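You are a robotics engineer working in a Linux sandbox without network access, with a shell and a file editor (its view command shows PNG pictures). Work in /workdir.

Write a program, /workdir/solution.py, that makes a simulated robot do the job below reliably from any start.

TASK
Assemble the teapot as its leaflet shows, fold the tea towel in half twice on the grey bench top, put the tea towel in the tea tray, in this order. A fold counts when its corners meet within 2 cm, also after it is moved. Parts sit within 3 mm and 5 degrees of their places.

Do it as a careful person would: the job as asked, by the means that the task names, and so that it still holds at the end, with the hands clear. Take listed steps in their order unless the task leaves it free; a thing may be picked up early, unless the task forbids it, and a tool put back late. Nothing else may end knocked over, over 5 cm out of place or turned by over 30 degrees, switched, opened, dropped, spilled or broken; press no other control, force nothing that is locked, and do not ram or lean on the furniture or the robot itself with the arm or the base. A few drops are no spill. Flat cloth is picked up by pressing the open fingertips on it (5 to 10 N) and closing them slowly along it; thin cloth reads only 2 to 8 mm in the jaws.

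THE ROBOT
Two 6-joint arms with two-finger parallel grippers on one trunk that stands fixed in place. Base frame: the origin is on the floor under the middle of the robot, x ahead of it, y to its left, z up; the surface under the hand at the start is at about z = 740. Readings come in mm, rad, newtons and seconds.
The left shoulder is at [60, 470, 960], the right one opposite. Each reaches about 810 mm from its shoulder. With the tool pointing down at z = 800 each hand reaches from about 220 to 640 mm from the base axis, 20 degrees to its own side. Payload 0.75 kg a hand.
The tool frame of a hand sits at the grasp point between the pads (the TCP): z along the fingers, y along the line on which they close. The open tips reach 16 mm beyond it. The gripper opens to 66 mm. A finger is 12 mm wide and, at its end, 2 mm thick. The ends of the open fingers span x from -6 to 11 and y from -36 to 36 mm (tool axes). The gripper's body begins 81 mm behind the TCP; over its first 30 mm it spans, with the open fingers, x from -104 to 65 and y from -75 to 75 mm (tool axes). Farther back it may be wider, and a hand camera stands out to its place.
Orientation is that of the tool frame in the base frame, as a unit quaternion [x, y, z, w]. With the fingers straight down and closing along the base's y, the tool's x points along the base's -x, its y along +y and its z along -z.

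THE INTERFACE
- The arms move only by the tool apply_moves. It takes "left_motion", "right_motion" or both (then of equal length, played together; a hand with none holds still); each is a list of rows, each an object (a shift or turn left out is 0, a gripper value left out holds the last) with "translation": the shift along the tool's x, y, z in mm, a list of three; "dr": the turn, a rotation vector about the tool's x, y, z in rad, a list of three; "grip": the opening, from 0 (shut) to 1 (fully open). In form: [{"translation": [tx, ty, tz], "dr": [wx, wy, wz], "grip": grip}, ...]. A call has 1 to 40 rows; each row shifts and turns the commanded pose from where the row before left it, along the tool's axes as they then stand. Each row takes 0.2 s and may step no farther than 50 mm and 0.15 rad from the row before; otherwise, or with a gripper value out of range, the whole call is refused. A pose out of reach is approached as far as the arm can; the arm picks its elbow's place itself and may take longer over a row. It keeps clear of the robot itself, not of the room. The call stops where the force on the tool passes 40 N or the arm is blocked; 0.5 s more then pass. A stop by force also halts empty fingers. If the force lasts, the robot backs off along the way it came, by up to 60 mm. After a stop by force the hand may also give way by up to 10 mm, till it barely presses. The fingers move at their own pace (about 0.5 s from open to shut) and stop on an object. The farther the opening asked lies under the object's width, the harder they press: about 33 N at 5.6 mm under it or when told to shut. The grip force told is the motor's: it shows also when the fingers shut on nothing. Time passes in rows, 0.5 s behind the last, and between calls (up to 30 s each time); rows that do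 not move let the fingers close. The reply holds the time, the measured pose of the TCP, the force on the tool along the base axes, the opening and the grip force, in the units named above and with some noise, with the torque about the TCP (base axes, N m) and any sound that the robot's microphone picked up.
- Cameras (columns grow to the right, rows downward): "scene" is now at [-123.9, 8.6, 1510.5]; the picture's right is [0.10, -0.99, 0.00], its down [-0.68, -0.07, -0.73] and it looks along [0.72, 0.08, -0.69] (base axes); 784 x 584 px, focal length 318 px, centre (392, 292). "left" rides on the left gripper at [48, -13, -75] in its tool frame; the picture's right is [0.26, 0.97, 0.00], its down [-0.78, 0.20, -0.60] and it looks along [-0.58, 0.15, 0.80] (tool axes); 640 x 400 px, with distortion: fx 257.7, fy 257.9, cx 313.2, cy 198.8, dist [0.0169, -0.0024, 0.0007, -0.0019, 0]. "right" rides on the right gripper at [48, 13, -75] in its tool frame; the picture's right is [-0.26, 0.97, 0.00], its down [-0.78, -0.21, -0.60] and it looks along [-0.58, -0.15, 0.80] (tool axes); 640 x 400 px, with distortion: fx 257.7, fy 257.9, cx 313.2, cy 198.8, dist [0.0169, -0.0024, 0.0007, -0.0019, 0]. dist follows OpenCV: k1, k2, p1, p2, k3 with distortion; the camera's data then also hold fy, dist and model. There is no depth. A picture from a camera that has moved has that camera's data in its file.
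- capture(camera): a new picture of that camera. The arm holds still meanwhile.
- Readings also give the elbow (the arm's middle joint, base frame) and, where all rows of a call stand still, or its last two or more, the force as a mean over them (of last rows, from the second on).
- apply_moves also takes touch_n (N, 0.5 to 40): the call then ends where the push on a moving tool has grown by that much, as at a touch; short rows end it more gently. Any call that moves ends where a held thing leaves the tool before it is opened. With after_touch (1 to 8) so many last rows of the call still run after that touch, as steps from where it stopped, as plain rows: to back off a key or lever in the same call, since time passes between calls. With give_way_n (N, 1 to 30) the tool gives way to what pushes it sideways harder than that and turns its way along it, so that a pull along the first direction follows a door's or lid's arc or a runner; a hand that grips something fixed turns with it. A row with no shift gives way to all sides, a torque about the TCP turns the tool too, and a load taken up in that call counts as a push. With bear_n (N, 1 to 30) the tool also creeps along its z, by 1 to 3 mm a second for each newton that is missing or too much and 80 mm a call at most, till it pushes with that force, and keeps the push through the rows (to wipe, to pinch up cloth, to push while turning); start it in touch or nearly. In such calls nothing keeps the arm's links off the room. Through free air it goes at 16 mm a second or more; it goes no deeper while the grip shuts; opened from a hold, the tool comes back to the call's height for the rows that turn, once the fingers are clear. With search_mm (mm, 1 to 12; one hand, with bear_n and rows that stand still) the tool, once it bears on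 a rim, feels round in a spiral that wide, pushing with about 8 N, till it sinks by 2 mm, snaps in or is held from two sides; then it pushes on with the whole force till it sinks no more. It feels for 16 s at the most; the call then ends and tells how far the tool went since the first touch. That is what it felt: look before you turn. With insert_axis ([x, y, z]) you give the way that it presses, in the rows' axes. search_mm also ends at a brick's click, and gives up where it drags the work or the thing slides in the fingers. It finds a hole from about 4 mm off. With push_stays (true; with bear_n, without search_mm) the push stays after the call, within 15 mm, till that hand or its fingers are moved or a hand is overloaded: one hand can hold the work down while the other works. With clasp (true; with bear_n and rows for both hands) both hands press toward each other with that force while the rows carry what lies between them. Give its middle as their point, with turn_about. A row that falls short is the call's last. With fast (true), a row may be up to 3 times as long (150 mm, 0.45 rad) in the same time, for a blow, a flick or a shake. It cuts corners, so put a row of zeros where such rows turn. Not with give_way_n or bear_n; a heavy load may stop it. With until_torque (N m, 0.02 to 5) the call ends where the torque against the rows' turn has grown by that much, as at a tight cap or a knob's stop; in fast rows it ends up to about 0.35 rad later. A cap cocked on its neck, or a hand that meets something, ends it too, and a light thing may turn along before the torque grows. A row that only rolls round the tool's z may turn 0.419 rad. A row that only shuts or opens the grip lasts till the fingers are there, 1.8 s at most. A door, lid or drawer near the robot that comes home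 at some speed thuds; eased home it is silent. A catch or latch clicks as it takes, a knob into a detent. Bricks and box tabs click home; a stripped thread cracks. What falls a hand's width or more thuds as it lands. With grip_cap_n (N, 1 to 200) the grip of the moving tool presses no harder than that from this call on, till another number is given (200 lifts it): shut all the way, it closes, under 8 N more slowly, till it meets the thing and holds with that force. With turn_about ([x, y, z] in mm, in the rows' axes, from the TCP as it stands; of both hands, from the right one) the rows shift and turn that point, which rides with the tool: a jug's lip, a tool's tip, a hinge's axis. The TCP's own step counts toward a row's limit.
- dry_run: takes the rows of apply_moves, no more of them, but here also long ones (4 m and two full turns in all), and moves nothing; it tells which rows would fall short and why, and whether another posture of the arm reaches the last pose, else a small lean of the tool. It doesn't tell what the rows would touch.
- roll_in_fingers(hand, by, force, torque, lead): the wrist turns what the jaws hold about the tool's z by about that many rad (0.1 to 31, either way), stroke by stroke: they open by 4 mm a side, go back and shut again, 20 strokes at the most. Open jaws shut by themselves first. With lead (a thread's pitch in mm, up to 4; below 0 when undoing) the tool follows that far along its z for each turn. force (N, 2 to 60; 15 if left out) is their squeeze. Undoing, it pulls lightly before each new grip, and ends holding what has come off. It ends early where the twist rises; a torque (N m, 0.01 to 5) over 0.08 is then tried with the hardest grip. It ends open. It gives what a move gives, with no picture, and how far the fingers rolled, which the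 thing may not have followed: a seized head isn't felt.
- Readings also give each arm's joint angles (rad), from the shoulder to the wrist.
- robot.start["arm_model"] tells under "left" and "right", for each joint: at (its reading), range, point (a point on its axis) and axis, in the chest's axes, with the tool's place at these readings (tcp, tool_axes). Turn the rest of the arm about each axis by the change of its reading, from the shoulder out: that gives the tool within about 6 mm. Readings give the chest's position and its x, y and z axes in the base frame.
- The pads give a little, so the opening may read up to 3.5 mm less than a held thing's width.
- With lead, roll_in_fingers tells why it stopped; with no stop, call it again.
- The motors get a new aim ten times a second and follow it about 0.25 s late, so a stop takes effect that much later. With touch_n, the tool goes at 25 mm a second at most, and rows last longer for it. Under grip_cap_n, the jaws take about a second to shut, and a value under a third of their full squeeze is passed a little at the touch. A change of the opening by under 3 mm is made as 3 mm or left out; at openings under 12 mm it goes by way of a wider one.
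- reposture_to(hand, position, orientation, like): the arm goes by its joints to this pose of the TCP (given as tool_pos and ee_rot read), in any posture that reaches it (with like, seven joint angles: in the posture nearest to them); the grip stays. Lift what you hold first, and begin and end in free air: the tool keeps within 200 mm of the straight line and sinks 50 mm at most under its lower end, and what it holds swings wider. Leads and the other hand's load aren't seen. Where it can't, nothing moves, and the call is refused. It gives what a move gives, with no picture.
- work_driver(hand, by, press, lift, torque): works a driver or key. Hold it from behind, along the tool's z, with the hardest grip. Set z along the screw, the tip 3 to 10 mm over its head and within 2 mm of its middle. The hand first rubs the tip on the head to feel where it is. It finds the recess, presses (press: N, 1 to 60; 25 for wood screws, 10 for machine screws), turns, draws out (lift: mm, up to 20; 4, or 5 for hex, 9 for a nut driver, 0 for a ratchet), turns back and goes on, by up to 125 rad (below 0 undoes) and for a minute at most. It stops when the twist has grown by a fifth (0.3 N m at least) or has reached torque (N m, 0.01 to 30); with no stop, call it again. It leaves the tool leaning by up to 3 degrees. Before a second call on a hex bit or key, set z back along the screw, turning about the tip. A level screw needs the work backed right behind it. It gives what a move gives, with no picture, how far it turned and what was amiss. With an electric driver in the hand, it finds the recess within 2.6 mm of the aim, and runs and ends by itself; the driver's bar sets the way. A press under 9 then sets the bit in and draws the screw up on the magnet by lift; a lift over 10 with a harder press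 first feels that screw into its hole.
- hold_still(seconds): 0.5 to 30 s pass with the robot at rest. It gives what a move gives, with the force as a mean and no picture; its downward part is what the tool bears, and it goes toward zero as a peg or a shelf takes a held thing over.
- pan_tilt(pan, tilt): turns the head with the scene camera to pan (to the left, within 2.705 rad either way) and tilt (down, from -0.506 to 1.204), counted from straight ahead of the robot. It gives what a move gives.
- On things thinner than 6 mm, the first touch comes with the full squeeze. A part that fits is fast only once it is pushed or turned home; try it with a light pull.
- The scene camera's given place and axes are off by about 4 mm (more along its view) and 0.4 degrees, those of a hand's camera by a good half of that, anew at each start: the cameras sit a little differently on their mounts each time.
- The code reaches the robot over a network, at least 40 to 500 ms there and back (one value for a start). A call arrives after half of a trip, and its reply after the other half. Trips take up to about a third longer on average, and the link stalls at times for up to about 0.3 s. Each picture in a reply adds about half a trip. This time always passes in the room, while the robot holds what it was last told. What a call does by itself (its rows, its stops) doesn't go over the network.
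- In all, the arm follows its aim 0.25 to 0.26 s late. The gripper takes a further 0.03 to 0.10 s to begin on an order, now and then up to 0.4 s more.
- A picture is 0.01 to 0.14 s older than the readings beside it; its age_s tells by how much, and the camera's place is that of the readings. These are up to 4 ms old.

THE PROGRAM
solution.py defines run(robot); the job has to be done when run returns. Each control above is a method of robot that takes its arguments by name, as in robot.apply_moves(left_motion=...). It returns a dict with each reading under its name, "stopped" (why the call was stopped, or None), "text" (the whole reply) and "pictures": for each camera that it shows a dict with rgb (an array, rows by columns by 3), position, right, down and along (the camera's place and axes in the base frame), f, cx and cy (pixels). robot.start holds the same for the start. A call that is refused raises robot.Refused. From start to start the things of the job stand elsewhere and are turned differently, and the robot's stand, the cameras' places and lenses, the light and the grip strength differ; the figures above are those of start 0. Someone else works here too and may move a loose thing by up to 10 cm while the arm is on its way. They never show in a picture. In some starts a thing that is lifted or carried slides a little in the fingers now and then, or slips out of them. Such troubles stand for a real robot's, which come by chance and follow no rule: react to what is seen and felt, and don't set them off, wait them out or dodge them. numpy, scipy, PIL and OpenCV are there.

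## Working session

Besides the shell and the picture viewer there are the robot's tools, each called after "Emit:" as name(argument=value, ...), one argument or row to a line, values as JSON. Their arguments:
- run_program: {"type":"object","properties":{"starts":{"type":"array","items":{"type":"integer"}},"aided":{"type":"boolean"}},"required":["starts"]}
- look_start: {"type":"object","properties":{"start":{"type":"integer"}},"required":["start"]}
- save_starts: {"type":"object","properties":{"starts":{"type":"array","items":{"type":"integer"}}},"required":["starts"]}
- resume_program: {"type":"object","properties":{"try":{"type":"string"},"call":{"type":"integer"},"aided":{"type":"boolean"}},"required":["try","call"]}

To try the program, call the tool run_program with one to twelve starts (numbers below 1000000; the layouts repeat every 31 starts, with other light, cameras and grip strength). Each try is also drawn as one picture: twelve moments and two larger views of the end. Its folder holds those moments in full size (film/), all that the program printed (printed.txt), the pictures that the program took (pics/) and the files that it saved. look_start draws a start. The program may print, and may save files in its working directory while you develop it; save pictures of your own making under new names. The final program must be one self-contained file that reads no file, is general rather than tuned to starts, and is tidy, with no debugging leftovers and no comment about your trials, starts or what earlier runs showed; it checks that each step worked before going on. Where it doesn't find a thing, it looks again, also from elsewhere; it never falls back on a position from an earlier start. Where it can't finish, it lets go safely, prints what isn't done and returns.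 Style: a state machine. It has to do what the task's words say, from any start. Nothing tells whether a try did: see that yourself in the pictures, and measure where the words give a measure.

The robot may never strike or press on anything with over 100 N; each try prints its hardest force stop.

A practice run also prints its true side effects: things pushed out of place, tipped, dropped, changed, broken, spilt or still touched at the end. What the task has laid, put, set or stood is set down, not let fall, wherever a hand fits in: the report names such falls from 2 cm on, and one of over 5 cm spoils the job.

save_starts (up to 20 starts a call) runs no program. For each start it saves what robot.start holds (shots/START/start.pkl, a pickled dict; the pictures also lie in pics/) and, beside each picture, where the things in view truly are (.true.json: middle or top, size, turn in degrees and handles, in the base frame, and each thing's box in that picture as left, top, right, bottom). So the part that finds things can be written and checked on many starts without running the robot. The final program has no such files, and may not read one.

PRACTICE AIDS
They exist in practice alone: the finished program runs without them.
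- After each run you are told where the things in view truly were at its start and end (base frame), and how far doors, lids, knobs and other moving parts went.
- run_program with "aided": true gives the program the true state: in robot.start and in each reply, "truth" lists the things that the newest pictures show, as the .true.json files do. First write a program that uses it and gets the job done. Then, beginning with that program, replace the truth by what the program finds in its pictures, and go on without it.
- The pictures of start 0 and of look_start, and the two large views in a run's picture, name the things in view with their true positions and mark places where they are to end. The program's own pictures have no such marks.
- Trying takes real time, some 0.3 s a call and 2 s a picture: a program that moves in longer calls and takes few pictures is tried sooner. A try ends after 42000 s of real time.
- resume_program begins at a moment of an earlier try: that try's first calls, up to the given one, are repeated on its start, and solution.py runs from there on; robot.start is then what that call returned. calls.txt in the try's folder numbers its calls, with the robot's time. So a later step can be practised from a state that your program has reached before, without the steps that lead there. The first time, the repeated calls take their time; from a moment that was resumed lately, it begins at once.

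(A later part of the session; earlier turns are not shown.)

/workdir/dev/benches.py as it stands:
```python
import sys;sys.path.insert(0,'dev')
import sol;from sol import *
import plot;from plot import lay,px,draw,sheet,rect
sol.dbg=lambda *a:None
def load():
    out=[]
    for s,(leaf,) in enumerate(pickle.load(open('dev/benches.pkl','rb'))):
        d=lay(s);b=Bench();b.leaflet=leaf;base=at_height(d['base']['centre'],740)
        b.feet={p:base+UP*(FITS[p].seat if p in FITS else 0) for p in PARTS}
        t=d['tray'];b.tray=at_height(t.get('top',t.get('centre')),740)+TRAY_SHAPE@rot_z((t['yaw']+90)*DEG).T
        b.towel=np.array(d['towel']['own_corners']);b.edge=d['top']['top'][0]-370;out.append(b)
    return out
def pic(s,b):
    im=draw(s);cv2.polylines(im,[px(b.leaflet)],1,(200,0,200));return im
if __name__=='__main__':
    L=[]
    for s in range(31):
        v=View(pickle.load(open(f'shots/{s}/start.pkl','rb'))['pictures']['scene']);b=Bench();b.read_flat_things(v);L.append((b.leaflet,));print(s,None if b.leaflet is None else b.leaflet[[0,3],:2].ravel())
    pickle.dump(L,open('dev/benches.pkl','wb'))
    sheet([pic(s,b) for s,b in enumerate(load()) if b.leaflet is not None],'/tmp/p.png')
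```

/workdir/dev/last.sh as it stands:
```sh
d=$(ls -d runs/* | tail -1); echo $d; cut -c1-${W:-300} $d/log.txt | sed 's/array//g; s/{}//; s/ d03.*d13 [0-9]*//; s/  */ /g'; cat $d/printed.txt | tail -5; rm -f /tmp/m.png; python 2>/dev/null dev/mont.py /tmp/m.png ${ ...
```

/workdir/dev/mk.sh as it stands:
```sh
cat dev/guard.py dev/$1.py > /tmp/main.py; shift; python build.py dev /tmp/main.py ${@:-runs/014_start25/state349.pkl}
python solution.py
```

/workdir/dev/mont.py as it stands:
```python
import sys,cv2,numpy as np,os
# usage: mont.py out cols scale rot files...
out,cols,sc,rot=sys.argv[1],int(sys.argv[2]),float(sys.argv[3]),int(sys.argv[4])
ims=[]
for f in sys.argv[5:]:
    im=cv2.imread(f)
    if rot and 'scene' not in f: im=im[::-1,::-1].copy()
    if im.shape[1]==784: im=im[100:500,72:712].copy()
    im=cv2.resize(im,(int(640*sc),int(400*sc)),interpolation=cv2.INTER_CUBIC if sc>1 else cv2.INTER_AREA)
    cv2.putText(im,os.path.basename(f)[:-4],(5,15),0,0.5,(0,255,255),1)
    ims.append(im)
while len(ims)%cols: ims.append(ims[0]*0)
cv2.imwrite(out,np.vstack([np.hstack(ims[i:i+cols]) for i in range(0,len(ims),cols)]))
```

```bash
cd /workdir && cat src/50_bench.py src/70_worker.py dev/dbg.py dev/guard.py
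```

```text
# ---------------------------------------------------------------- what stands on the bench

RED, WOOD = (-0.21, 0.77, 0.09), (-0.31, 0.34, 0.33)
TOWEL_SIZE = np.array([282.0, 402.0])
CLOTH = 1.0
TRAY_FLOOR = BENCH + 6
SQUARE = np.array([[-1, -1, 1], [1, -1, 1], [1, 1, 1], [-1, 1, 1]])
TOWEL_SHAPE = SQUARE * [*TOWEL_SIZE / 2, 2]
TRAY_SHAPE = SQUARE * [132, 101, 14]
LEAFLET_SHAPE = np.array([[0, -210, 0], [125, -210, 265], [125, 210, 265], [0, 210, 0]])
# The teapot's handle and spout: distance from its axis toward the handle, and height.
HANDLE = np.array([(68, 68), (80, 70), (93, 62), (95, 45), (90, 30), (75, 24)])
SPOUT = np.array([(-73, 32), (-81, 50), (-88, 68), (-95, 81)])
# Boxes round the hand, each from its lowest to its highest corner; for a finger, y counts outward from its pad.
FINGER_BOXES = np.array([[(-7, 0, 0), (12, 9, 16)], [(-14, 0, -20), (17, 18, 0)], [(-23, 0, -45), (22, 35, -20)],
                         [(-30, 0, -81), (22, 40, -45)]])
BODY_BOXES = np.array([[(-27, -75, -105), (24, 75, -81)], [(-104, -26, -135), (-30, 26, -95)],
                       [(24, -28, -95), (65, 28, -70)], [(-38, -38, -225), (38, 38, -105)]])
FOREARM_RADIUS = 45
DECK = np.mgrid[172:173, -700:701:25, BENCH:870:30].reshape(3, -1).T
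# Nearer than this line the robot's deck hides the bench from the scene camera.
SIGHT_LINE = np.mgrid[232:233, -700:701:20, BENCH:BENCH + 1].reshape(3, -1).T


def likeness(view, colour):
    return np.exp(-(((view.colour - colour) / [0.6, 0.22, 0.16]) ** 2).sum(2))


def along_sides(corners, count):
    shares = ((np.arange(count) + 0.5) / count)[:, None, None]
    return (corners + (np.roll(corners, -1, 0) - corners) * shares).reshape(-1, 3)


def inset(corners, point):
    """How far a point lies inside a convex outline whose corners run anticlockwise."""
    inward = np.cross(UP, unit(np.roll(corners, -1, 0) - corners))
    return ((point - corners) * inward).sum(1).min()


def fit_rectangle(view, image, shape):
    """Where on the bench the shape has the image high inside and low outside: corners and contrast."""
    rim = along_sides(shape, 10)
    inward = np.tile(unit(np.roll(shape, 1, 0) - shape), (10, 1))
    trials = np.mgrid[250:830:30, -720:721:30, -85:90:10].reshape(3, -1).T
    for margin in (30, 12, 6, 4):
        turns = np.array([rot_z(yaw * DEG).T for yaw in trials[:, 2]])
        places = (trials * [1, 1, 0] + BENCH * UP)[:, None]
        inner, outer = [view.sample(image, view.project(places + (rim + inward * side) @ turns))
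                        for side in (margin, -margin)]
        contrast = (inner - outer).mean(1)
        best = contrast.argmax()
        trials = trials[best] + np.mgrid[-4:5, -4:5, -4:5].reshape(3, -1).T * [1, 1, 0.3] * margin / 4
    return places[best] + shape @ turns[best], contrast[best]


def handle_bearing(view, foot):
    angles = np.arange(0, 360, 2) * DEG
    match = 0
    for line, colour in ((HANDLE, GREEN), (SPOUT, CREAM)):
        points = np.array([foot + line[:, :1] * direction(angle) + line[:, 1:] * UP for angle in angles])
        beside = ~TEAPOT.hides(points.reshape(-1, 3) - foot + 150 * unit(points.reshape(-1, 3) - view.eye),
                               view.eye - foot).reshape(len(angles), -1)
        match += ((view.sample(likeness(view, colour), view.project(points)) - 0.3) * beside).sum(1)
    return angles[(match + np.roll(match, 1) + np.roll(match, -1)).argmax()]


def surface(part, handle=0.0):
    """Points all over a part, in its own frame."""
    circle = np.array([direction(angle) for angle in np.arange(0, 360, 20) * DEG])
    points = [r * circle + z * UP for r, z in part.section[:part.section[:, 1].argmax() + 1]] + [[part.height * UP]]
    if part is TEAPOT:
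        points += [[(r + 7 * np.sign(r)) * direction(handle) + (z + 7) * UP for r, z in (*HANDLE, *SPOUT)]]
    return np.concatenate(points)


class Bench:
    """Where things were last seen, and how much room they leave."""

    def __init__(self):
        self.feet = {}
        self.handle = 0.0
        self.towel = self.tray = self.leaflet = None

    @property
    def poses(self):
        return {part: (foot, UPRIGHT) for part, foot in self.feet.items()}

    def read_flat_things(self, view):
        paper = np.clip(view.colour[..., 0] / 0.25, 0, 1)
        cloth = cv2.morphologyEx(likeness(view, RED), cv2.MORPH_CLOSE, np.ones((15, 15)))
        for name, image, shape in (("towel", cloth, TOWEL_SHAPE), ("tray", likeness(view, WOOD), TRAY_SHAPE),
                                   ("leaflet", paper, LEAFLET_SHAPE)):
            corners, contrast = fit_rectangle(view, image, shape)
            dbg(name, corners.mean(0), bearing(corners[3] - corners[0]) / DEG, contrast)  #DBG
            if contrast > 0.2:
                setattr(self, name, corners)

    def on_top(self, point):
        """The point put on the bench, the flat towel or the tray's floor, whichever is there."""
        return at_height(point, TRAY_FLOOR if inset(self.tray, point) > 0 else BENCH + CLOTH * (inset(self.towel, point) > 0))

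    def open_spots(self, clearance, *without):
        """Points on the bare bench or well inside the flat towel, so far from every thing."""
        near = cKDTree(self.obstacles(*without)[:, :2])
        return [self.on_top(spot) for spot in np.mgrid[290:620:30, -600:601:30, BENCH:BENCH + 1].reshape(3, -1).T
                if abs(inset(self.towel, spot)) > 45 and inset(self.tray, spot) < 0
                and near.query(spot[:2])[0] > clearance]

    def footprints(self):
        """Points round everything that the towel has to keep away from."""
        circle = np.array([direction(angle) for angle in np.arange(0, 360, 10) * DEG])
        return np.concatenate([SIGHT_LINE, along_sides(self.tray, 15), self.tray, along_sides(self.leaflet, 20),
                               self.leaflet, self.feet[BASE] + (BASE.radius + 2) * circle])

    def obstacles(self, *without):
        low, high = self.leaflet[[0, 3]], self.leaflet[[1, 2]]
        points = [DECK, along_sides(self.tray, 12) + 4 * UP]
        points += [along_sides(low + (high - low) * share, 15)[::2] for share in np.linspace(0, 1, 12)]
        points += [along_sides(self.leaflet, 15)]
        points += [foot + surface(part, self.handle) for part, foot in self.feet.items() if part not in without]
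        return np.concatenate(points)


def hand_boxes(opening):
    return np.sort(np.concatenate([*on_fingers(FINGER_BOXES, opening), BODY_BOXES]), axis=1)


def hand_points(pose, opening):
    """Points all over the hand."""
    shares = np.mgrid[0:1:5j, 0:1:7j, 0:1:4j].reshape(3, -1).T
    return pose[0] + np.concatenate([low + (high - low) * shares for low, high in hand_boxes(opening)]) @ pose[1].T


def room(arm, pose, opening, obstacles):
    """The least distance from the hand and forearm to the obstacles."""
    points = (obstacles - pose[0]) @ pose[1]
    gaps = [length(points - np.clip(points, low, high)).min() for low, high in hand_boxes(opening)]
    elbow, wrist = arm.chain(arm.inverse(pose))[:2]
    shares = np.clip((obstacles - elbow) @ (wrist - elbow) / FOREARM ** 2, 0, 1)
    return min(*gaps, length(obstacles - elbow - shares[:, None] * (wrist - elbow)).min() - FOREARM_RADIUS)


def tool_axes(heading, lean, slant=0.0):
    """The fingers point down, leaning toward the heading and slanting to its right, and close across it."""
    return rot_z(heading) @ rot_y(-lean) @ TOOL_DOWN @ rot([slant, 0, 0])


def route(arm, goal, obstacles, load=None, step=30.0):
    """A path to the goal that rises only as far as needed. load: points of a held thing, in the tool frame."""
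    near = cKDTree(obstacles)

    def free(pose):
        return (room(arm, pose, arm.opening, obstacles) > 18
                and (load is None or near.query(pose[0] + load @ pose[1].T)[0].min() > 15))

    line = [arm.pose] + arm.line(goal, step)
    lifts = np.array([next((lift for lift in range(0, 300, 15) if free(raised(pose, lift))), 300) for pose in line])
    lifts = np.minimum(np.maximum.accumulate(lifts), np.maximum.accumulate(lifts[::-1])[::-1])
    lifts = np.max([lifts, np.append(lifts[1:], 0), np.append(0, lifts[:-1])], axis=0)
    path = line[:1]
    for pose in [*map(raised, line, lifts), goal]:
        if length(pose[0] - path[-1][0]) > 0 or pose[1] is not path[-1][1]:
            path += arm.line(pose, 1.4 * step, path[-1])
    return path[1:]
# ---------------------------------------------------------------- looking and getting about

class Worker(Rig):
    """The robot with its cameras and what it knows of the bench."""

    def __init__(self, robot):
        super().__init__(robot)
        self.bench = Bench()
        self.scene_error = np.zeros(6)

    def picture(self, camera):
        return self.robot.capture(camera=camera)["pictures"][camera]

    def hand_view(self, arm):
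        return dbg_view(self.picture(arm.side), arm)  #DBG
        return View(self.picture(arm.side), arm)

    def scene_view(self):
        view = View(self.picture("scene"))
        view.correct(self.scene_error)
        return view

    def turn_head(self, attempt):
        self.robot.pan_tilt(pan=(0.05, 0.4, -0.3)[attempt % 3], tilt=0.88)

    def travel(self, arm, goal, part=None, load=None, step=35.0):
        others = [hand_points(other.pose, other.opening) for other in self.arms if other is not arm]
        self.follow({arm: route(arm, goal, np.concatenate([self.bench.obstacles(part), *others]), load, step)})

    def park(self, *arms):
        """Take the hands up and aside, out of the scene camera's way."""
        for arm in arms:
            point = np.array([230, 660 * arm.sign, 1060.0])
            if length(arm.pose[0] - point) > 30:
                lift = np.clip(1000 - arm.pose[0][2], 0, 120)
                back = 0.25 * at_height(arm.shoulder - arm.pose[0], 0) * (length(arm.shoulder - arm.pose[0]) > 450)
                high = at_height(arm.pose[0] + back, max(arm.pose[0][2], 1030))
                self.move(arm, raised(arm.pose, lift), (high, arm.facing(high)), (point, arm.facing(point)), step=40)

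    def survey_pictures(self, arm, targets, swing):
        """Pictures of each target from two sides, with the joint angles at which they were taken."""
        shots = []
        for index, target in enumerate(targets):
            for side, least in ((1, 25), (-1, 50))[::(-1) ** index]:
                heading = bearing(target - arm.shoulder) + side * swing
                for slant in range(least, 70, 5):
                    axes = tool_axes(heading, min(slant - 25, 25) * DEG)
                    eye = at_height(target, 1010) - direction(heading) * (1010 - target[2]) * np.tan(slant * DEG)
                    pose = eye - axes @ arm.mount[0], axes
                    clear_of_arm = length((eye - arm.shoulder)[:2]) > 165
                    if clear_of_arm and arm.reaches(pose) and room(arm, pose, MAX_OPENING, self.bench.obstacles()) > 40:
                        self.travel(arm, pose)
                        shots.append((self.picture(arm.side), arm.joints))
                        break
        self.park(arm)
        return shots

    def feel_bench(self, arm):
        """Touch down lightly at spots far apart; returns the joint angles and the height at each."""
        obstacles = self.bench.obstacles()
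        poses = [tips_at(spot, arm.facing(spot)) for spot in self.bench.open_spots(60)]
        poses = [pose for pose in poses if arm.reaches(raised(pose, 60)) and arm.reaches(pose)
                 and room(arm, pose, MAX_OPENING, obstacles) > 20]
        touches, visited = [], [arm.shoulder * [1, 2, 1]]
        for _ in range(min(4, len(poses))):
            pose = max(poses, key=lambda pose: length(pose[0] - visited).min())
            self.travel(arm, raised(pose, 30))
            self.move(arm, raised(pose, 5), step=5)
            self.press([arm], 8)
            dbg("touch", arm.side, tips_of(pose), tips_of(arm.pose) - tips_of(pose), arm.force)  #DBG
            touches.append((arm, arm.joints, tips_of(pose)[2]))
            visited.append(pose[0])
            self.move(arm, raised(pose, 30), step=10)
        self.park(arm)
        return touches

    def survey(self, attempt):
        """Find everything, and calibrate both arms on the parts."""
        self.grip(self.arms, MAX_OPENING)
        self.park(*self.arms)
        self.turn_head(attempt)
        bench, scene = self.bench, self.scene_view()
        found = [scan(scene, part) for part in PARTS]
        bench.read_flat_things(scene)
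        missing = [s.part.name for s in found if s.merit < GOOD_MATCH]
        missing += [name for name in ("towel", "tray", "leaflet") if getattr(bench, name) is None]
        if missing:
            raise StepFailed("not found: " + ", ".join(missing))
        bench.feet = {s.part: s.foot for s in found}
        bench.handle = handle_bearing(scene, bench.feet[TEAPOT])
        views = []
        for arm in self.arms:
            targets = sorted(bench.feet.values(), key=lambda foot: length(foot - arm.shoulder))[:3 + attempt]
            shots = self.survey_pictures(arm, targets, (35 - 20 * attempt) * DEG)
            if len(shots) < 3:
                raise StepFailed(f"too few places for the {arm.side} hand to look from")
            calibrate_mount(arm, [picture for picture, _ in shots])
            views += [View(picture, arm, joints) for picture, joints in shots]
        calibration = Calibration(self.arms, scene, found)
        calibration.add_views(views)
        for arm in self.arms:
            calibration.touches += self.feel_bench(arm)
        calibration.adjust()
        dbg("cal", [(a.offset / DEG, a.shoulder - a.given_shoulder, rotvec(a.stand) / DEG) for a in self.arms], np.array([tips_of(a.forward(q + a.offset))[2] - z for a, q, z in calibration.touches]))  #DBG
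        bench.feet, self.scene_error = calibration.feet, scene.error
        bench.read_flat_things(scene)
        dbg("handle", bench.handle / DEG - 360, [(p.name, f[:2]) for p, f in bench.feet.items()])  #DBG


import pickle, time
np.set_printoptions(precision=1, suppress=True, linewidth=220)
_LOG = []
_ST = {"t": 0.0, "n": 0, "truth": {}, "dump": []}


def dbg(*a):
    line = f"[{_ST['n']} {_ST['t']:.0f}] " + " ".join(f"{x:.2f}" if isinstance(x, (float, np.floating)) else str(x) for x in a)
    with open("log.txt", "a") as f:
        f.write(line + "\n")


def dbg_reply(r, rows, options):
    x = [l for l in r["text"].split("\n") if not l.startswith(("t:", "left_", "right_", "chest", "head")) and "joints allow" not in l and "as much as was asked" not in l]
    if x:
        dbg("TEXT", x)


def truth(name):
    return _ST["truth"].get(name)


def dbg_true(name):
    name = name if isinstance(name, str) else name.name.split()[-1]
    t = truth(name)
    if t is None:
        return ""
    if "own_corners" in t:
        c = np.array(t["own_corners"])
        d = lambda i, j: round(float(np.linalg.norm(c[i] - c[j])))
        return f"TRUE {c.astype(int).tolist()} top {t['top_z']} open {t['lies_open']} d01 {d(0,1)} d23 {d(2,3)} d03 {d(0,3)} d12 {d(1,2)} d02 {d(0,2)} d13 {d(1,3)} " + str({k: v for k, v in t.items() if k not in ('name', 'corners', 'own_corners', 'top_z', 'lies_open', 'centre')})
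    return f"TRUE {t.get('centre', t.get('top'))} z {t.get('foot_top_z')} tilt {t.get('tilt')}"


class Spy:
    def __init__(self, robot):
        self._r = robot
        self.start = robot.start
        self.Refused = robot.Refused
        self._note(robot.start)

    def _note(self, r):
        if r.get("t") is not None:
            _ST["t"] = r["t"]
        for t in r.get("truth") or []:
            _ST["truth"][t["name"].split()[-1] if t["name"] != "tea tray" else "teatray"] = t

    def __getattr__(self, name):
        def call(**k):
            r = getattr(self._r, name)(**k)
            _ST["n"] += 1
            self._note(r)
            return r
        return call


def dbg_view(pic, arm):
    import sys
    with open("views.pkl", "ab") as f:
        pickle.dump(dict(n=_ST["n"], tag=sys._getframe(2).f_code.co_name, pic=pic, side=arm.side, q=arm.joints, w=arm.opening, offset=arm.offset, shoulder=arm.shoulder, stand=arm.stand, mount=arm.mount, truth=dict(_ST["truth"])), f)
    return View(pic, arm)


def dbg_state(w):
    b = w.bench
    s = dict(arms=[dict(vars(a)) for a in w.arms], scene=w.scene_error, feet={p.name: f for p, f in b.feet.items()}, rest={k: v for k, v in vars(b).items() if k != "feet"})
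    pickle.dump(s, open(f"state{_ST['n']}.pkl", "wb"))


def dbg_restore(w):
    import base64
    S = pickle.loads(base64.b64decode(STATES))
    s = min(S, key=lambda s: sum(length(a.joints - d["joints"]) for a, d in zip(w.arms, s["arms"])))
    for a, d in zip(w.arms, s["arms"]):
        vars(a).update({k: d[k] for k in ("offset", "shoulder", "stand", "mount", "slack") if k in d})
    if "scene" in s:
        w.scene_error = s["scene"]
        w.bench.feet = {p: s["feet"][p.name] for p in PARTS}
        vars(w.bench).update(s["rest"])


def dbg_corner(merit, best, cloth, along, across):
    t = truth("towel"); k = best.corner(along, across); near = ""
    if t:
        c = np.array(t["own_corners"]); near = ((c - k) @ rot_z(best.angle))[length(c - k) < 45].round(1).tolist()
    dbg("corner", along, across, merit, k, "moved", (k - cloth.corner(along, across))[:2], (best.angle - cloth.angle) / DEG, "true-seen", near)


def dbg_snap(w, cams, name):
    from PIL import Image
    for cam in cams.split():
        im = w.picture(cam)["rgb"]
        Image.fromarray(im if cam == "scene" else im[::-1, ::-1]).save(f"s{_ST['n']:03d}_{cam}_{name}.png")
    dbg(name, dbg_true("towel"), [(tips_of(a.pose), a.opening) for a in w.arms if a.pose[0][2] < 1020])
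_follow=Rig.follow
def follow(self,paths,*a,**k):
    L,R=self.arms;n=len(next(iter(paths.values())));P={x:paths.get(x,[x.pose]*n) for x in self.arms}
    if len(self.bench.feet)==7 and self.bench.feet[LID][2]>800:
        g=[min(room(L,l,L.opening,hand_points(r,R.opening)),room(R,r,R.opening,hand_points(l,L.opening))) for l,r in zip(P[L],P[R]) if length(l[0]-r[0])<330]
        ob=self.bench.obstacles();o=min(room(x,p,x.opening,ob) for x in paths for p in paths[x])
        bad=[(x.side,i,x.inverse(p)/DEG) for x in paths for i,p in enumerate(paths[x]) if not x.reaches(p)]
        if g and min(g)<15 or o<10 or bad: dbg('   close',min(g+[99]),'obst',o,bad[-1:])
    return _follow(self,paths,*a,**k)
Rig.follow=follow
```

```bash
cd /workdir && sh dev/mk.sh f1 && cat dev/plan_t.py dev/rep.py dev/asm.py
```

```text
from benches import *
ims=[];B=load()
for s,b in enumerate(B):
    if b.leaflet is None or b.leaflet[0,0]<550: b.leaflet=np.array([740,b.feet[BASE][1]-130,740])+LEAFLET_SHAPE
    b.handle=np.pi
    class W: pass
    w=W();w.left,w.right=w.arms=Arm('left'),Arm('right');w.bench=b
    c=b.towel;flat=Cloth(at_height(c.mean(0),741),bearing(c[0]+c[1]-c[2]-c[3]),FLAT);out=[]
    sol.dbg=lambda *a:out.append(' '.join(f'{x:.0f}' if isinstance(x,float) else str(x[:2].round()) if isinstance(x,np.ndarray) else str(x) for x in a))
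    im=pic(s,b);t=time.time()
    def show(c,col): cv2.polylines(im,[px([c.corner(*k) for k in SQUARE[:,:2]])],1,col)
    try:
        f=FirstFold(w);fp=b.footprints()[len(SIGHT_LINE):]
        if flat.clearance(fp)<10:
            goal=max((flat.shifted([x,y]) for x in range(-40,41,10) for y in range(-50,51,5)),key=lambda c:min(c.clearance(fp),22)-length(c.middle-flat.middle)/10);flat=f.strokes(flat,goal)[1]
        g={a:f.grasp(a,flat) for a in w.arms};out.append(str([(round(201-abs((tips_of(p)-flat.middle)@flat.along)),round(np.arcsin(-p[1][2,0])/DEG)) for p in g.values()])+f' {flat.clearance(fp):.0f}')
        s0=f.place(flat,g);show(s0,(0,200,200))
        st,pk=SecondFold(w).places();show(st,(255,0,0));show(pk,(0,0,0));f.strokes(s0,st)
        tp=Tow(w).place();show(tp,(0,200,0));f.strokes(pk,tp)
    except StepFailed as e: out.append(str(e).upper())
    print(s,*out,f'{time.time()-t:.1f}s');ims.append(im)
sheet(ims,'/tmp/p.png')
def rep(f,*pairs):
    f='/workdir/'+(f if '/' in f else __import__('glob').glob(f'/workdir/src/{f}*')[0][9:]);s=open(f).read()
    for a,b in zip(pairs[::2],pairs[1::2]):
        if '...' in a and a not in s:
            x,y=a.split('...');assert s.count(x)==1,(x,s.count(x));i=s.index(x);j=s.index(y,i+len(x)) if y else len(s);s=s[:i]+b+s[j:]
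        else:
            assert s.count(a)==1,(a,s.count(a));s=s.replace(a,b)
    open(f,'w').write(s)
def run(robot):
    w=Worker(Spy(robot));w.survey(0);a=Assembly(w);fails=0;dbg_state(w)
    while len(a.built)<7 and fails<7:
        try:
            a.plan()
            a.pick()
            if a.goal is None: a.carry();a.insert();fails+=not a.check_seat()
            else: a.set_down()
        except StepFailed as e:
            dbg('FAILED',e);fails+=1
            if a.holding(): return
            a.hold=None;a.look_around(0)
    w.park(*w.arms);w.scene_view();dbg_state(w)
```

Emit:
resume_program(
  try="014_start25",
  call=348,
  aided=true,
)

```text
start 25: the program ran to its end; ended at 964 s after 146 calls; force stops 0; side effects: none; picture: runs/048_start25/film.png
truly, at the start (base frame, mm): teapot warmer base middle [428.0, 413.0, 746.0], turned -87.0 degrees; candle dish middle [589.0, -254.0, 746.0], turned -119.0 degrees; tealight middle [590.0, -155.0, 748.0], turned 68.0 degrees; warmer ring middle [579.0, 463.0, 762.0], turned 78.0 degrees; enamel teapot middle [278.0, 435.0, 786.0], turned -85.0 degrees; tea strainer middle [454.0, 564.0, 773.0], turned -144.0 degrees; teapot lid middle [713.0, -420.0, 756.0], turned 56.0 degrees; tea towel middle [439.0, 104.0, 741.0], its own corners [[289.0, -99.0, 741.0], [570.0, -104.0, 741.0], [582.0, 299.0, 741.0], [301.0, 303.0, 743.0]], 100% lying open; grey bench top top [550.0, 100.0, 740.0], turned -90.0 degrees; tray top [373.0, -267.0, 746.0], turned -100.0 degrees; teapot leaflet middle [766.0, 300.0, 873.0], turned -88.0 degrees
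truly, at the end (base frame, mm): teapot warmer base middle [428.0, 413.0, 746.0], turned -87.0 degrees; warmer ring middle [427.0, 413.0, 768.0], turned 71.0 degrees; enamel teapot middle [428.0, 414.0, 831.0], turned -90.0 degrees; tea strainer middle [428.0, 414.0, 855.0], turned 149.0 degrees; teapot lid middle [429.0, 414.0, 897.0], turned 152.0 degrees; tea towel middle [379.0, -262.0, 750.0], its own corners [[289.0, -178.0, 749.0], [293.0, -179.0, 747.0], [311.0, -183.0, 754.0], [301.0, -175.0, 750.0]], 27% lying open; grey bench top top [550.0, 100.0, 740.0], turned -90.0 degrees; tray top [372.0, -276.0, 746.0], turned -98.0 degrees
```

```bash
cd /workdir && W=330 sh dev/last.sh 6 0.5
```

```text
runs/048_start25
[2 650] SEE [437.2 102.3 741. ] -92.17 [407.5 288.8] 0.93
[3 650] flat TRUE [[289, -97, 741], [570, -104, 741], [582, 297, 741], [302, 301, 744]] top 744.0 open 1.0 d01 281 d23 280 []
[8 664] corner -1 1 0.88 [583.7 297.9 741. ] moved [-2. 0.1] 0.00 true-seen [[1.0, -1.6, 0.0]]
[8 664] corner -1 -1 0.87 [301.7 304.6 741. ] moved [-2.1 -3.9] 0.00 true-seen [[3.6, 0.4, 3.0]]
[11 669] corner 1 1 0.92 [ 570.5 -102.8 741. ] moved [0. 1.] 0.00 true-seen [[1.2, -0.4, 0.0]]
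[11 669] corner 1 -1 0.89 [287.5 -96.1 741. ] moved [-1.1 -3. ] 0.00 true-seen [[0.8, 1.5, 0.0]]
[11 669] strip place 24.69 [390. 90.9 741. ] -90.00 44.53
[17 680] pressed [(([ 2.3, -0.4, 0.2]), ([-4.4, 2.5, 11.7])), (([-1.3, 0.4, 0.2]), ([-0.6, -0.9, 7.1]))]
[18 691] TEXT ['stopped in row 12 (right hand): the held thing left the tool; the commanded pose is now the measured one']
[19 692] shut [2.1, 2.1] TRUE [[311, -101, 742], [548, -106, 741], [568, 296, 741], [328, 301, 744]] top 758.0 open 0.91 d01 237 d23 240 
[21 692] pinched TRUE [[311, -101, 742], [548, -106, 741], [568, 296, 741], [328, 301, 744]] top 758.0 open 0.91 d01 237 d23 240 [(([447.2, 277.9, 743.7]), 2.1), (([428.5, -84.7, 741.2]), 2.1)]
[24 696] hanging TRUE [[429, -104, 775], [435, -99, 773], [458, 302, 774], [440, 296, 771]] top 913.0 open 0.12 d01 8 d23 19 [(([442.1, 279.1, 897.5]), 2.1), (([429.7, -83.1, 896.2]), 2.1)]
[28 705] laid TRUE [[328, -117, 743], [332, -108, 741], [332, 293, 741], [321, 286, 743]] top 769.0 open 0.5 d01 10 d23 13 [(([444.8, 270. , 753.7]), 2.1), (([446.2, -93.6, 752.2]), 2.1)]
[32 719] close 99 obst 106.24 [('right', 3, ([ 40.5, 59.9, 24.5, 0.2, 95.7, -43.2]))]
[34 725] SEE [395.5 93. 741. ] -89.70 [413.4 151.1] 0.91
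[35 725] strip TRUE [[329, -116, 743], [333, -108, 741], [332, 293, 741], [323, 286, 743]] top 757.0 open 0.52 d01 9 d23 12 []
[35 725] fold place 21.67 [557.6 -80.2 741. ] [410. 5. 741.] -30.00 -0.00 46.43 59.33
[35 725] slide [('left', 11), ('right', 11)] 11 [557.6 -80.2 741. ] -30.00 26.75
[42 744] pressed [(([ 0.5, -0.6, 0.6]), ([-3.6, 3.3, 11. ])), (([-0.3, 2.9, 0.4]), ([-2. , -2.6, 8.1]))]
[43 753] slid [(([-3.6, 5.7, 3.8]), ([2.5, 0.7, 0.4])), (([-7.4, -0.2, 8.4]), ([-4.2, 13.5, 0.3]))]
[49 771] SEE [558.9 -75.5 741. ] -31.23 [410.4 147.4] 0.89
[50 771] slid TRUE [[702, -240, 743], [697, -233, 741], [355, -24, 741], [356, -35, 744]] top 757.0 open 0.53 d01 9 d23 11 []
[54 778] corner -1 1 0.91 [419.9 90.6 741. ] moved [-1.9 4.6] 0.00 true-seen []
[61 789] pressed [(([ 3.1, -0.6, -0.6]), ([-2.6, 2.6, 9.9]))]
[63 798] shut [2.8] TRUE [[698, -240, 743], [694, -234, 741], [359, -13, 741], [360, -22, 744]] top 757.0 open 0.52 d01 7 d23 10 
[66 808] corner -1 -1 0.65 [341.2 -16. 741. ] moved [-9.2 7.9] 0.00 true-seen [[2.5, -0.8, 0.0], [7.0, -6.2, 2.0]]
[67 808] tent TRUE [[693, -227, 743], [688, -221, 741], [343, -18, 741], [344, -25, 743]] top 822.0 open 0.5 d01 8 d23 7 [(([414.1, 51.4, 803.1]), 2.4), (([358.8, 6.7, 797.5]), 43.8)]
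[69 813] under TRUE [[693, -227, 743], [688, -221, 741], [344, -20, 742], [345, -28, 745]] top 822.0 open 0.5 d01 8 d23 9 [(([414.1, 51.4, 803.1]), 2.4), (([390.1, -9.4, 757.3]), 43.8)]
[72 819] shut [2.4] TRUE [[685, -227, 743], [683, -221, 741], [352, -14, 769], [355, -21, 772]] top 790.0 open 0.51 d01 7 d23 8 
[74 819] scooped TRUE [[685, -227, 743], [683, -221, 741], [352, -14, 769], [355, -21, 772]] top 790.0 open 0.51 d01 7 d23 8 [(([425.9, 72.4, 770. ]), 2.4), (([384. , 2.6, 759.2]), 2.4)]
[78 825] top TRUE [[467, -101, 743], [466, -95, 741], [247, 18, 955], [255, 11, 950]] top 970.0 open 0.34 d01 6 d23 12 [(([305. , 123.8, 954.5]), 2.4), (([259.1, 47.8, 937.4]), 2.4)]
[80 830] corner 1 -1 0.94 [ 468.4 -100.8 741. ] moved [7.5 2.1] 6.00 true-seen [[-1.2, -0.8, 2.0], [-4.5, 4.3, 0.0]]
[82 830] near TRUE [[467, -101, 743], [466, -95, 741], [373, -54, 847], [380, -61, 844]] top 849.0 open 0.29 d01 6 d23 10 [(([436.1, 48.9, 833.6]), 2.4), (([388.1, -27.1, 829.1]), 2.4)]
[85 835] down TRUE [[477, -99, 744], [475, -93, 741], [450, -90, 771], [455, -95, 766]] top 773.0 open 0.29 d01 7 d23 9 [(([489.1, 23. , 759.7]), 2.4), (([452.3, -59.3, 753.5]), 2.4)]
[88 837] open TRUE [[476, -100, 743], [475, -94, 741], [461, -91, 770], [464, -96, 765]] top 773.0 open 0.28 d01 6 d23 8 [(([501.6, 39. , 755.9]), 14.0), (([455.5, -68.1, 748. ]), 14.3)]
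[91 840] free TRUE [[476, -101, 743], [475, -95, 741], [463, -102, 745], [463, -106, 742]] top 762.0 open 0.29 d01 6 d23 5 [(([507.3, 62.1, 786.7]), 14.0), (([475.9, -78.9, 774.2]), 14.3)]
[96 857] SEE [427.5 4.9 741. ] -31.72 [215.6 153.4] 0.86
[97 857] packet TRUE [[476, -101, 743], [475, -95, 741], [463, -102, 745], [463, -106, 742]] top 762.0 open 0.29 d01 6 d23 5 []
[97 857] slide [('right', 17)] 17 [383.6 -6.7 741. ] 105.26 39.10
[105 874] pressed [(([1.2, 3.1, 1.7]), ([-4.7, -5.3, 10.4]))]
[107 885] slid [(([-2.7, -2.1, 6.2]), ([2. , 1.6, 2.1]))]
[111 895] SEE [391.6 -7.8 741. ] 94.76 [204.1 159.6] 0.90
[112 895] slid TRUE [[445, 99, 743], [441, 94, 741], [453, 88, 746], [456, 91, 742]] top 760.0 open 0.29 d01 7 d23 6 []
[112 895] slide [('right', 3)] 3 [383.6 -6.7 741. ] 105.26 39.10
[119 910] pressed [(([3.9, 3. , 2.3]), ([-2.5, -2.6, 8.5]))]
[120 912] slid [(([4.7, 3.9, 4.7]), ([ 6.6, -1.9, 2.3]))]
[122 916] close 99 obst 140.66 [('right', 2, ([55. , 63.1, 23.7, 0.3, 94.5, -4.9]))]
[124 922] SEE [382.1 -10.9 741. ] 106.70 [207.1 157.8] 0.89
[125 922] slid TRUE [[417, 103, 743], [415, 98, 741], [427, 94, 746], [430, 98, 742]] top 761.0 open 0.28 d01 6 d23 6 []
[129 928] corner -1 1 0.85 [ 335.3 -123. 741. ] moved [-9.8 1.2] 0.00 true-seen []
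[133 935] pressed [(([1.1, 1.2, 0.5]), ([ 0.2, -0.4, 8.5]))]
[135 941] shut [3.8] TRUE [[416, 91, 743], [413, 86, 741], [424, 76, 747], [428, 85, 743]] top 764.0 open 0.26 d01 6 d23 11 
[138 947] towing TRUE [[364, -110, 742], [363, -113, 741], [374, -130, 750], [375, -118, 742]] top 791.0 open 0.25 d01 3 d23 14 [(([ 312. , -306. , 774.7]), 3.5)]
[140 953] towed TRUE [[290, -179, 749], [294, -179, 747], [314, -184, 754], [303, -175, 750]] top 777.0 open 0.26 d01 4 d23 15 [(([ 438.3, -333. , 754.1]), 3.5)]
[145 963] SEE [ 383.4 -264.3 741. ] 168.84 [215.9 148.7] 0.90
[146 963] end TRUE [[289, -178, 749], [293, -179, 747], [311, -183, 754], [301, -175, 750]] top 766.0 open 0.27 d01 5 d23 13 []
[146 963] Cloth(middle=([ 370. , -265.5, 747. ]), angle=np.float64(2.975786374650332), size=(196.0, 136.0))
```

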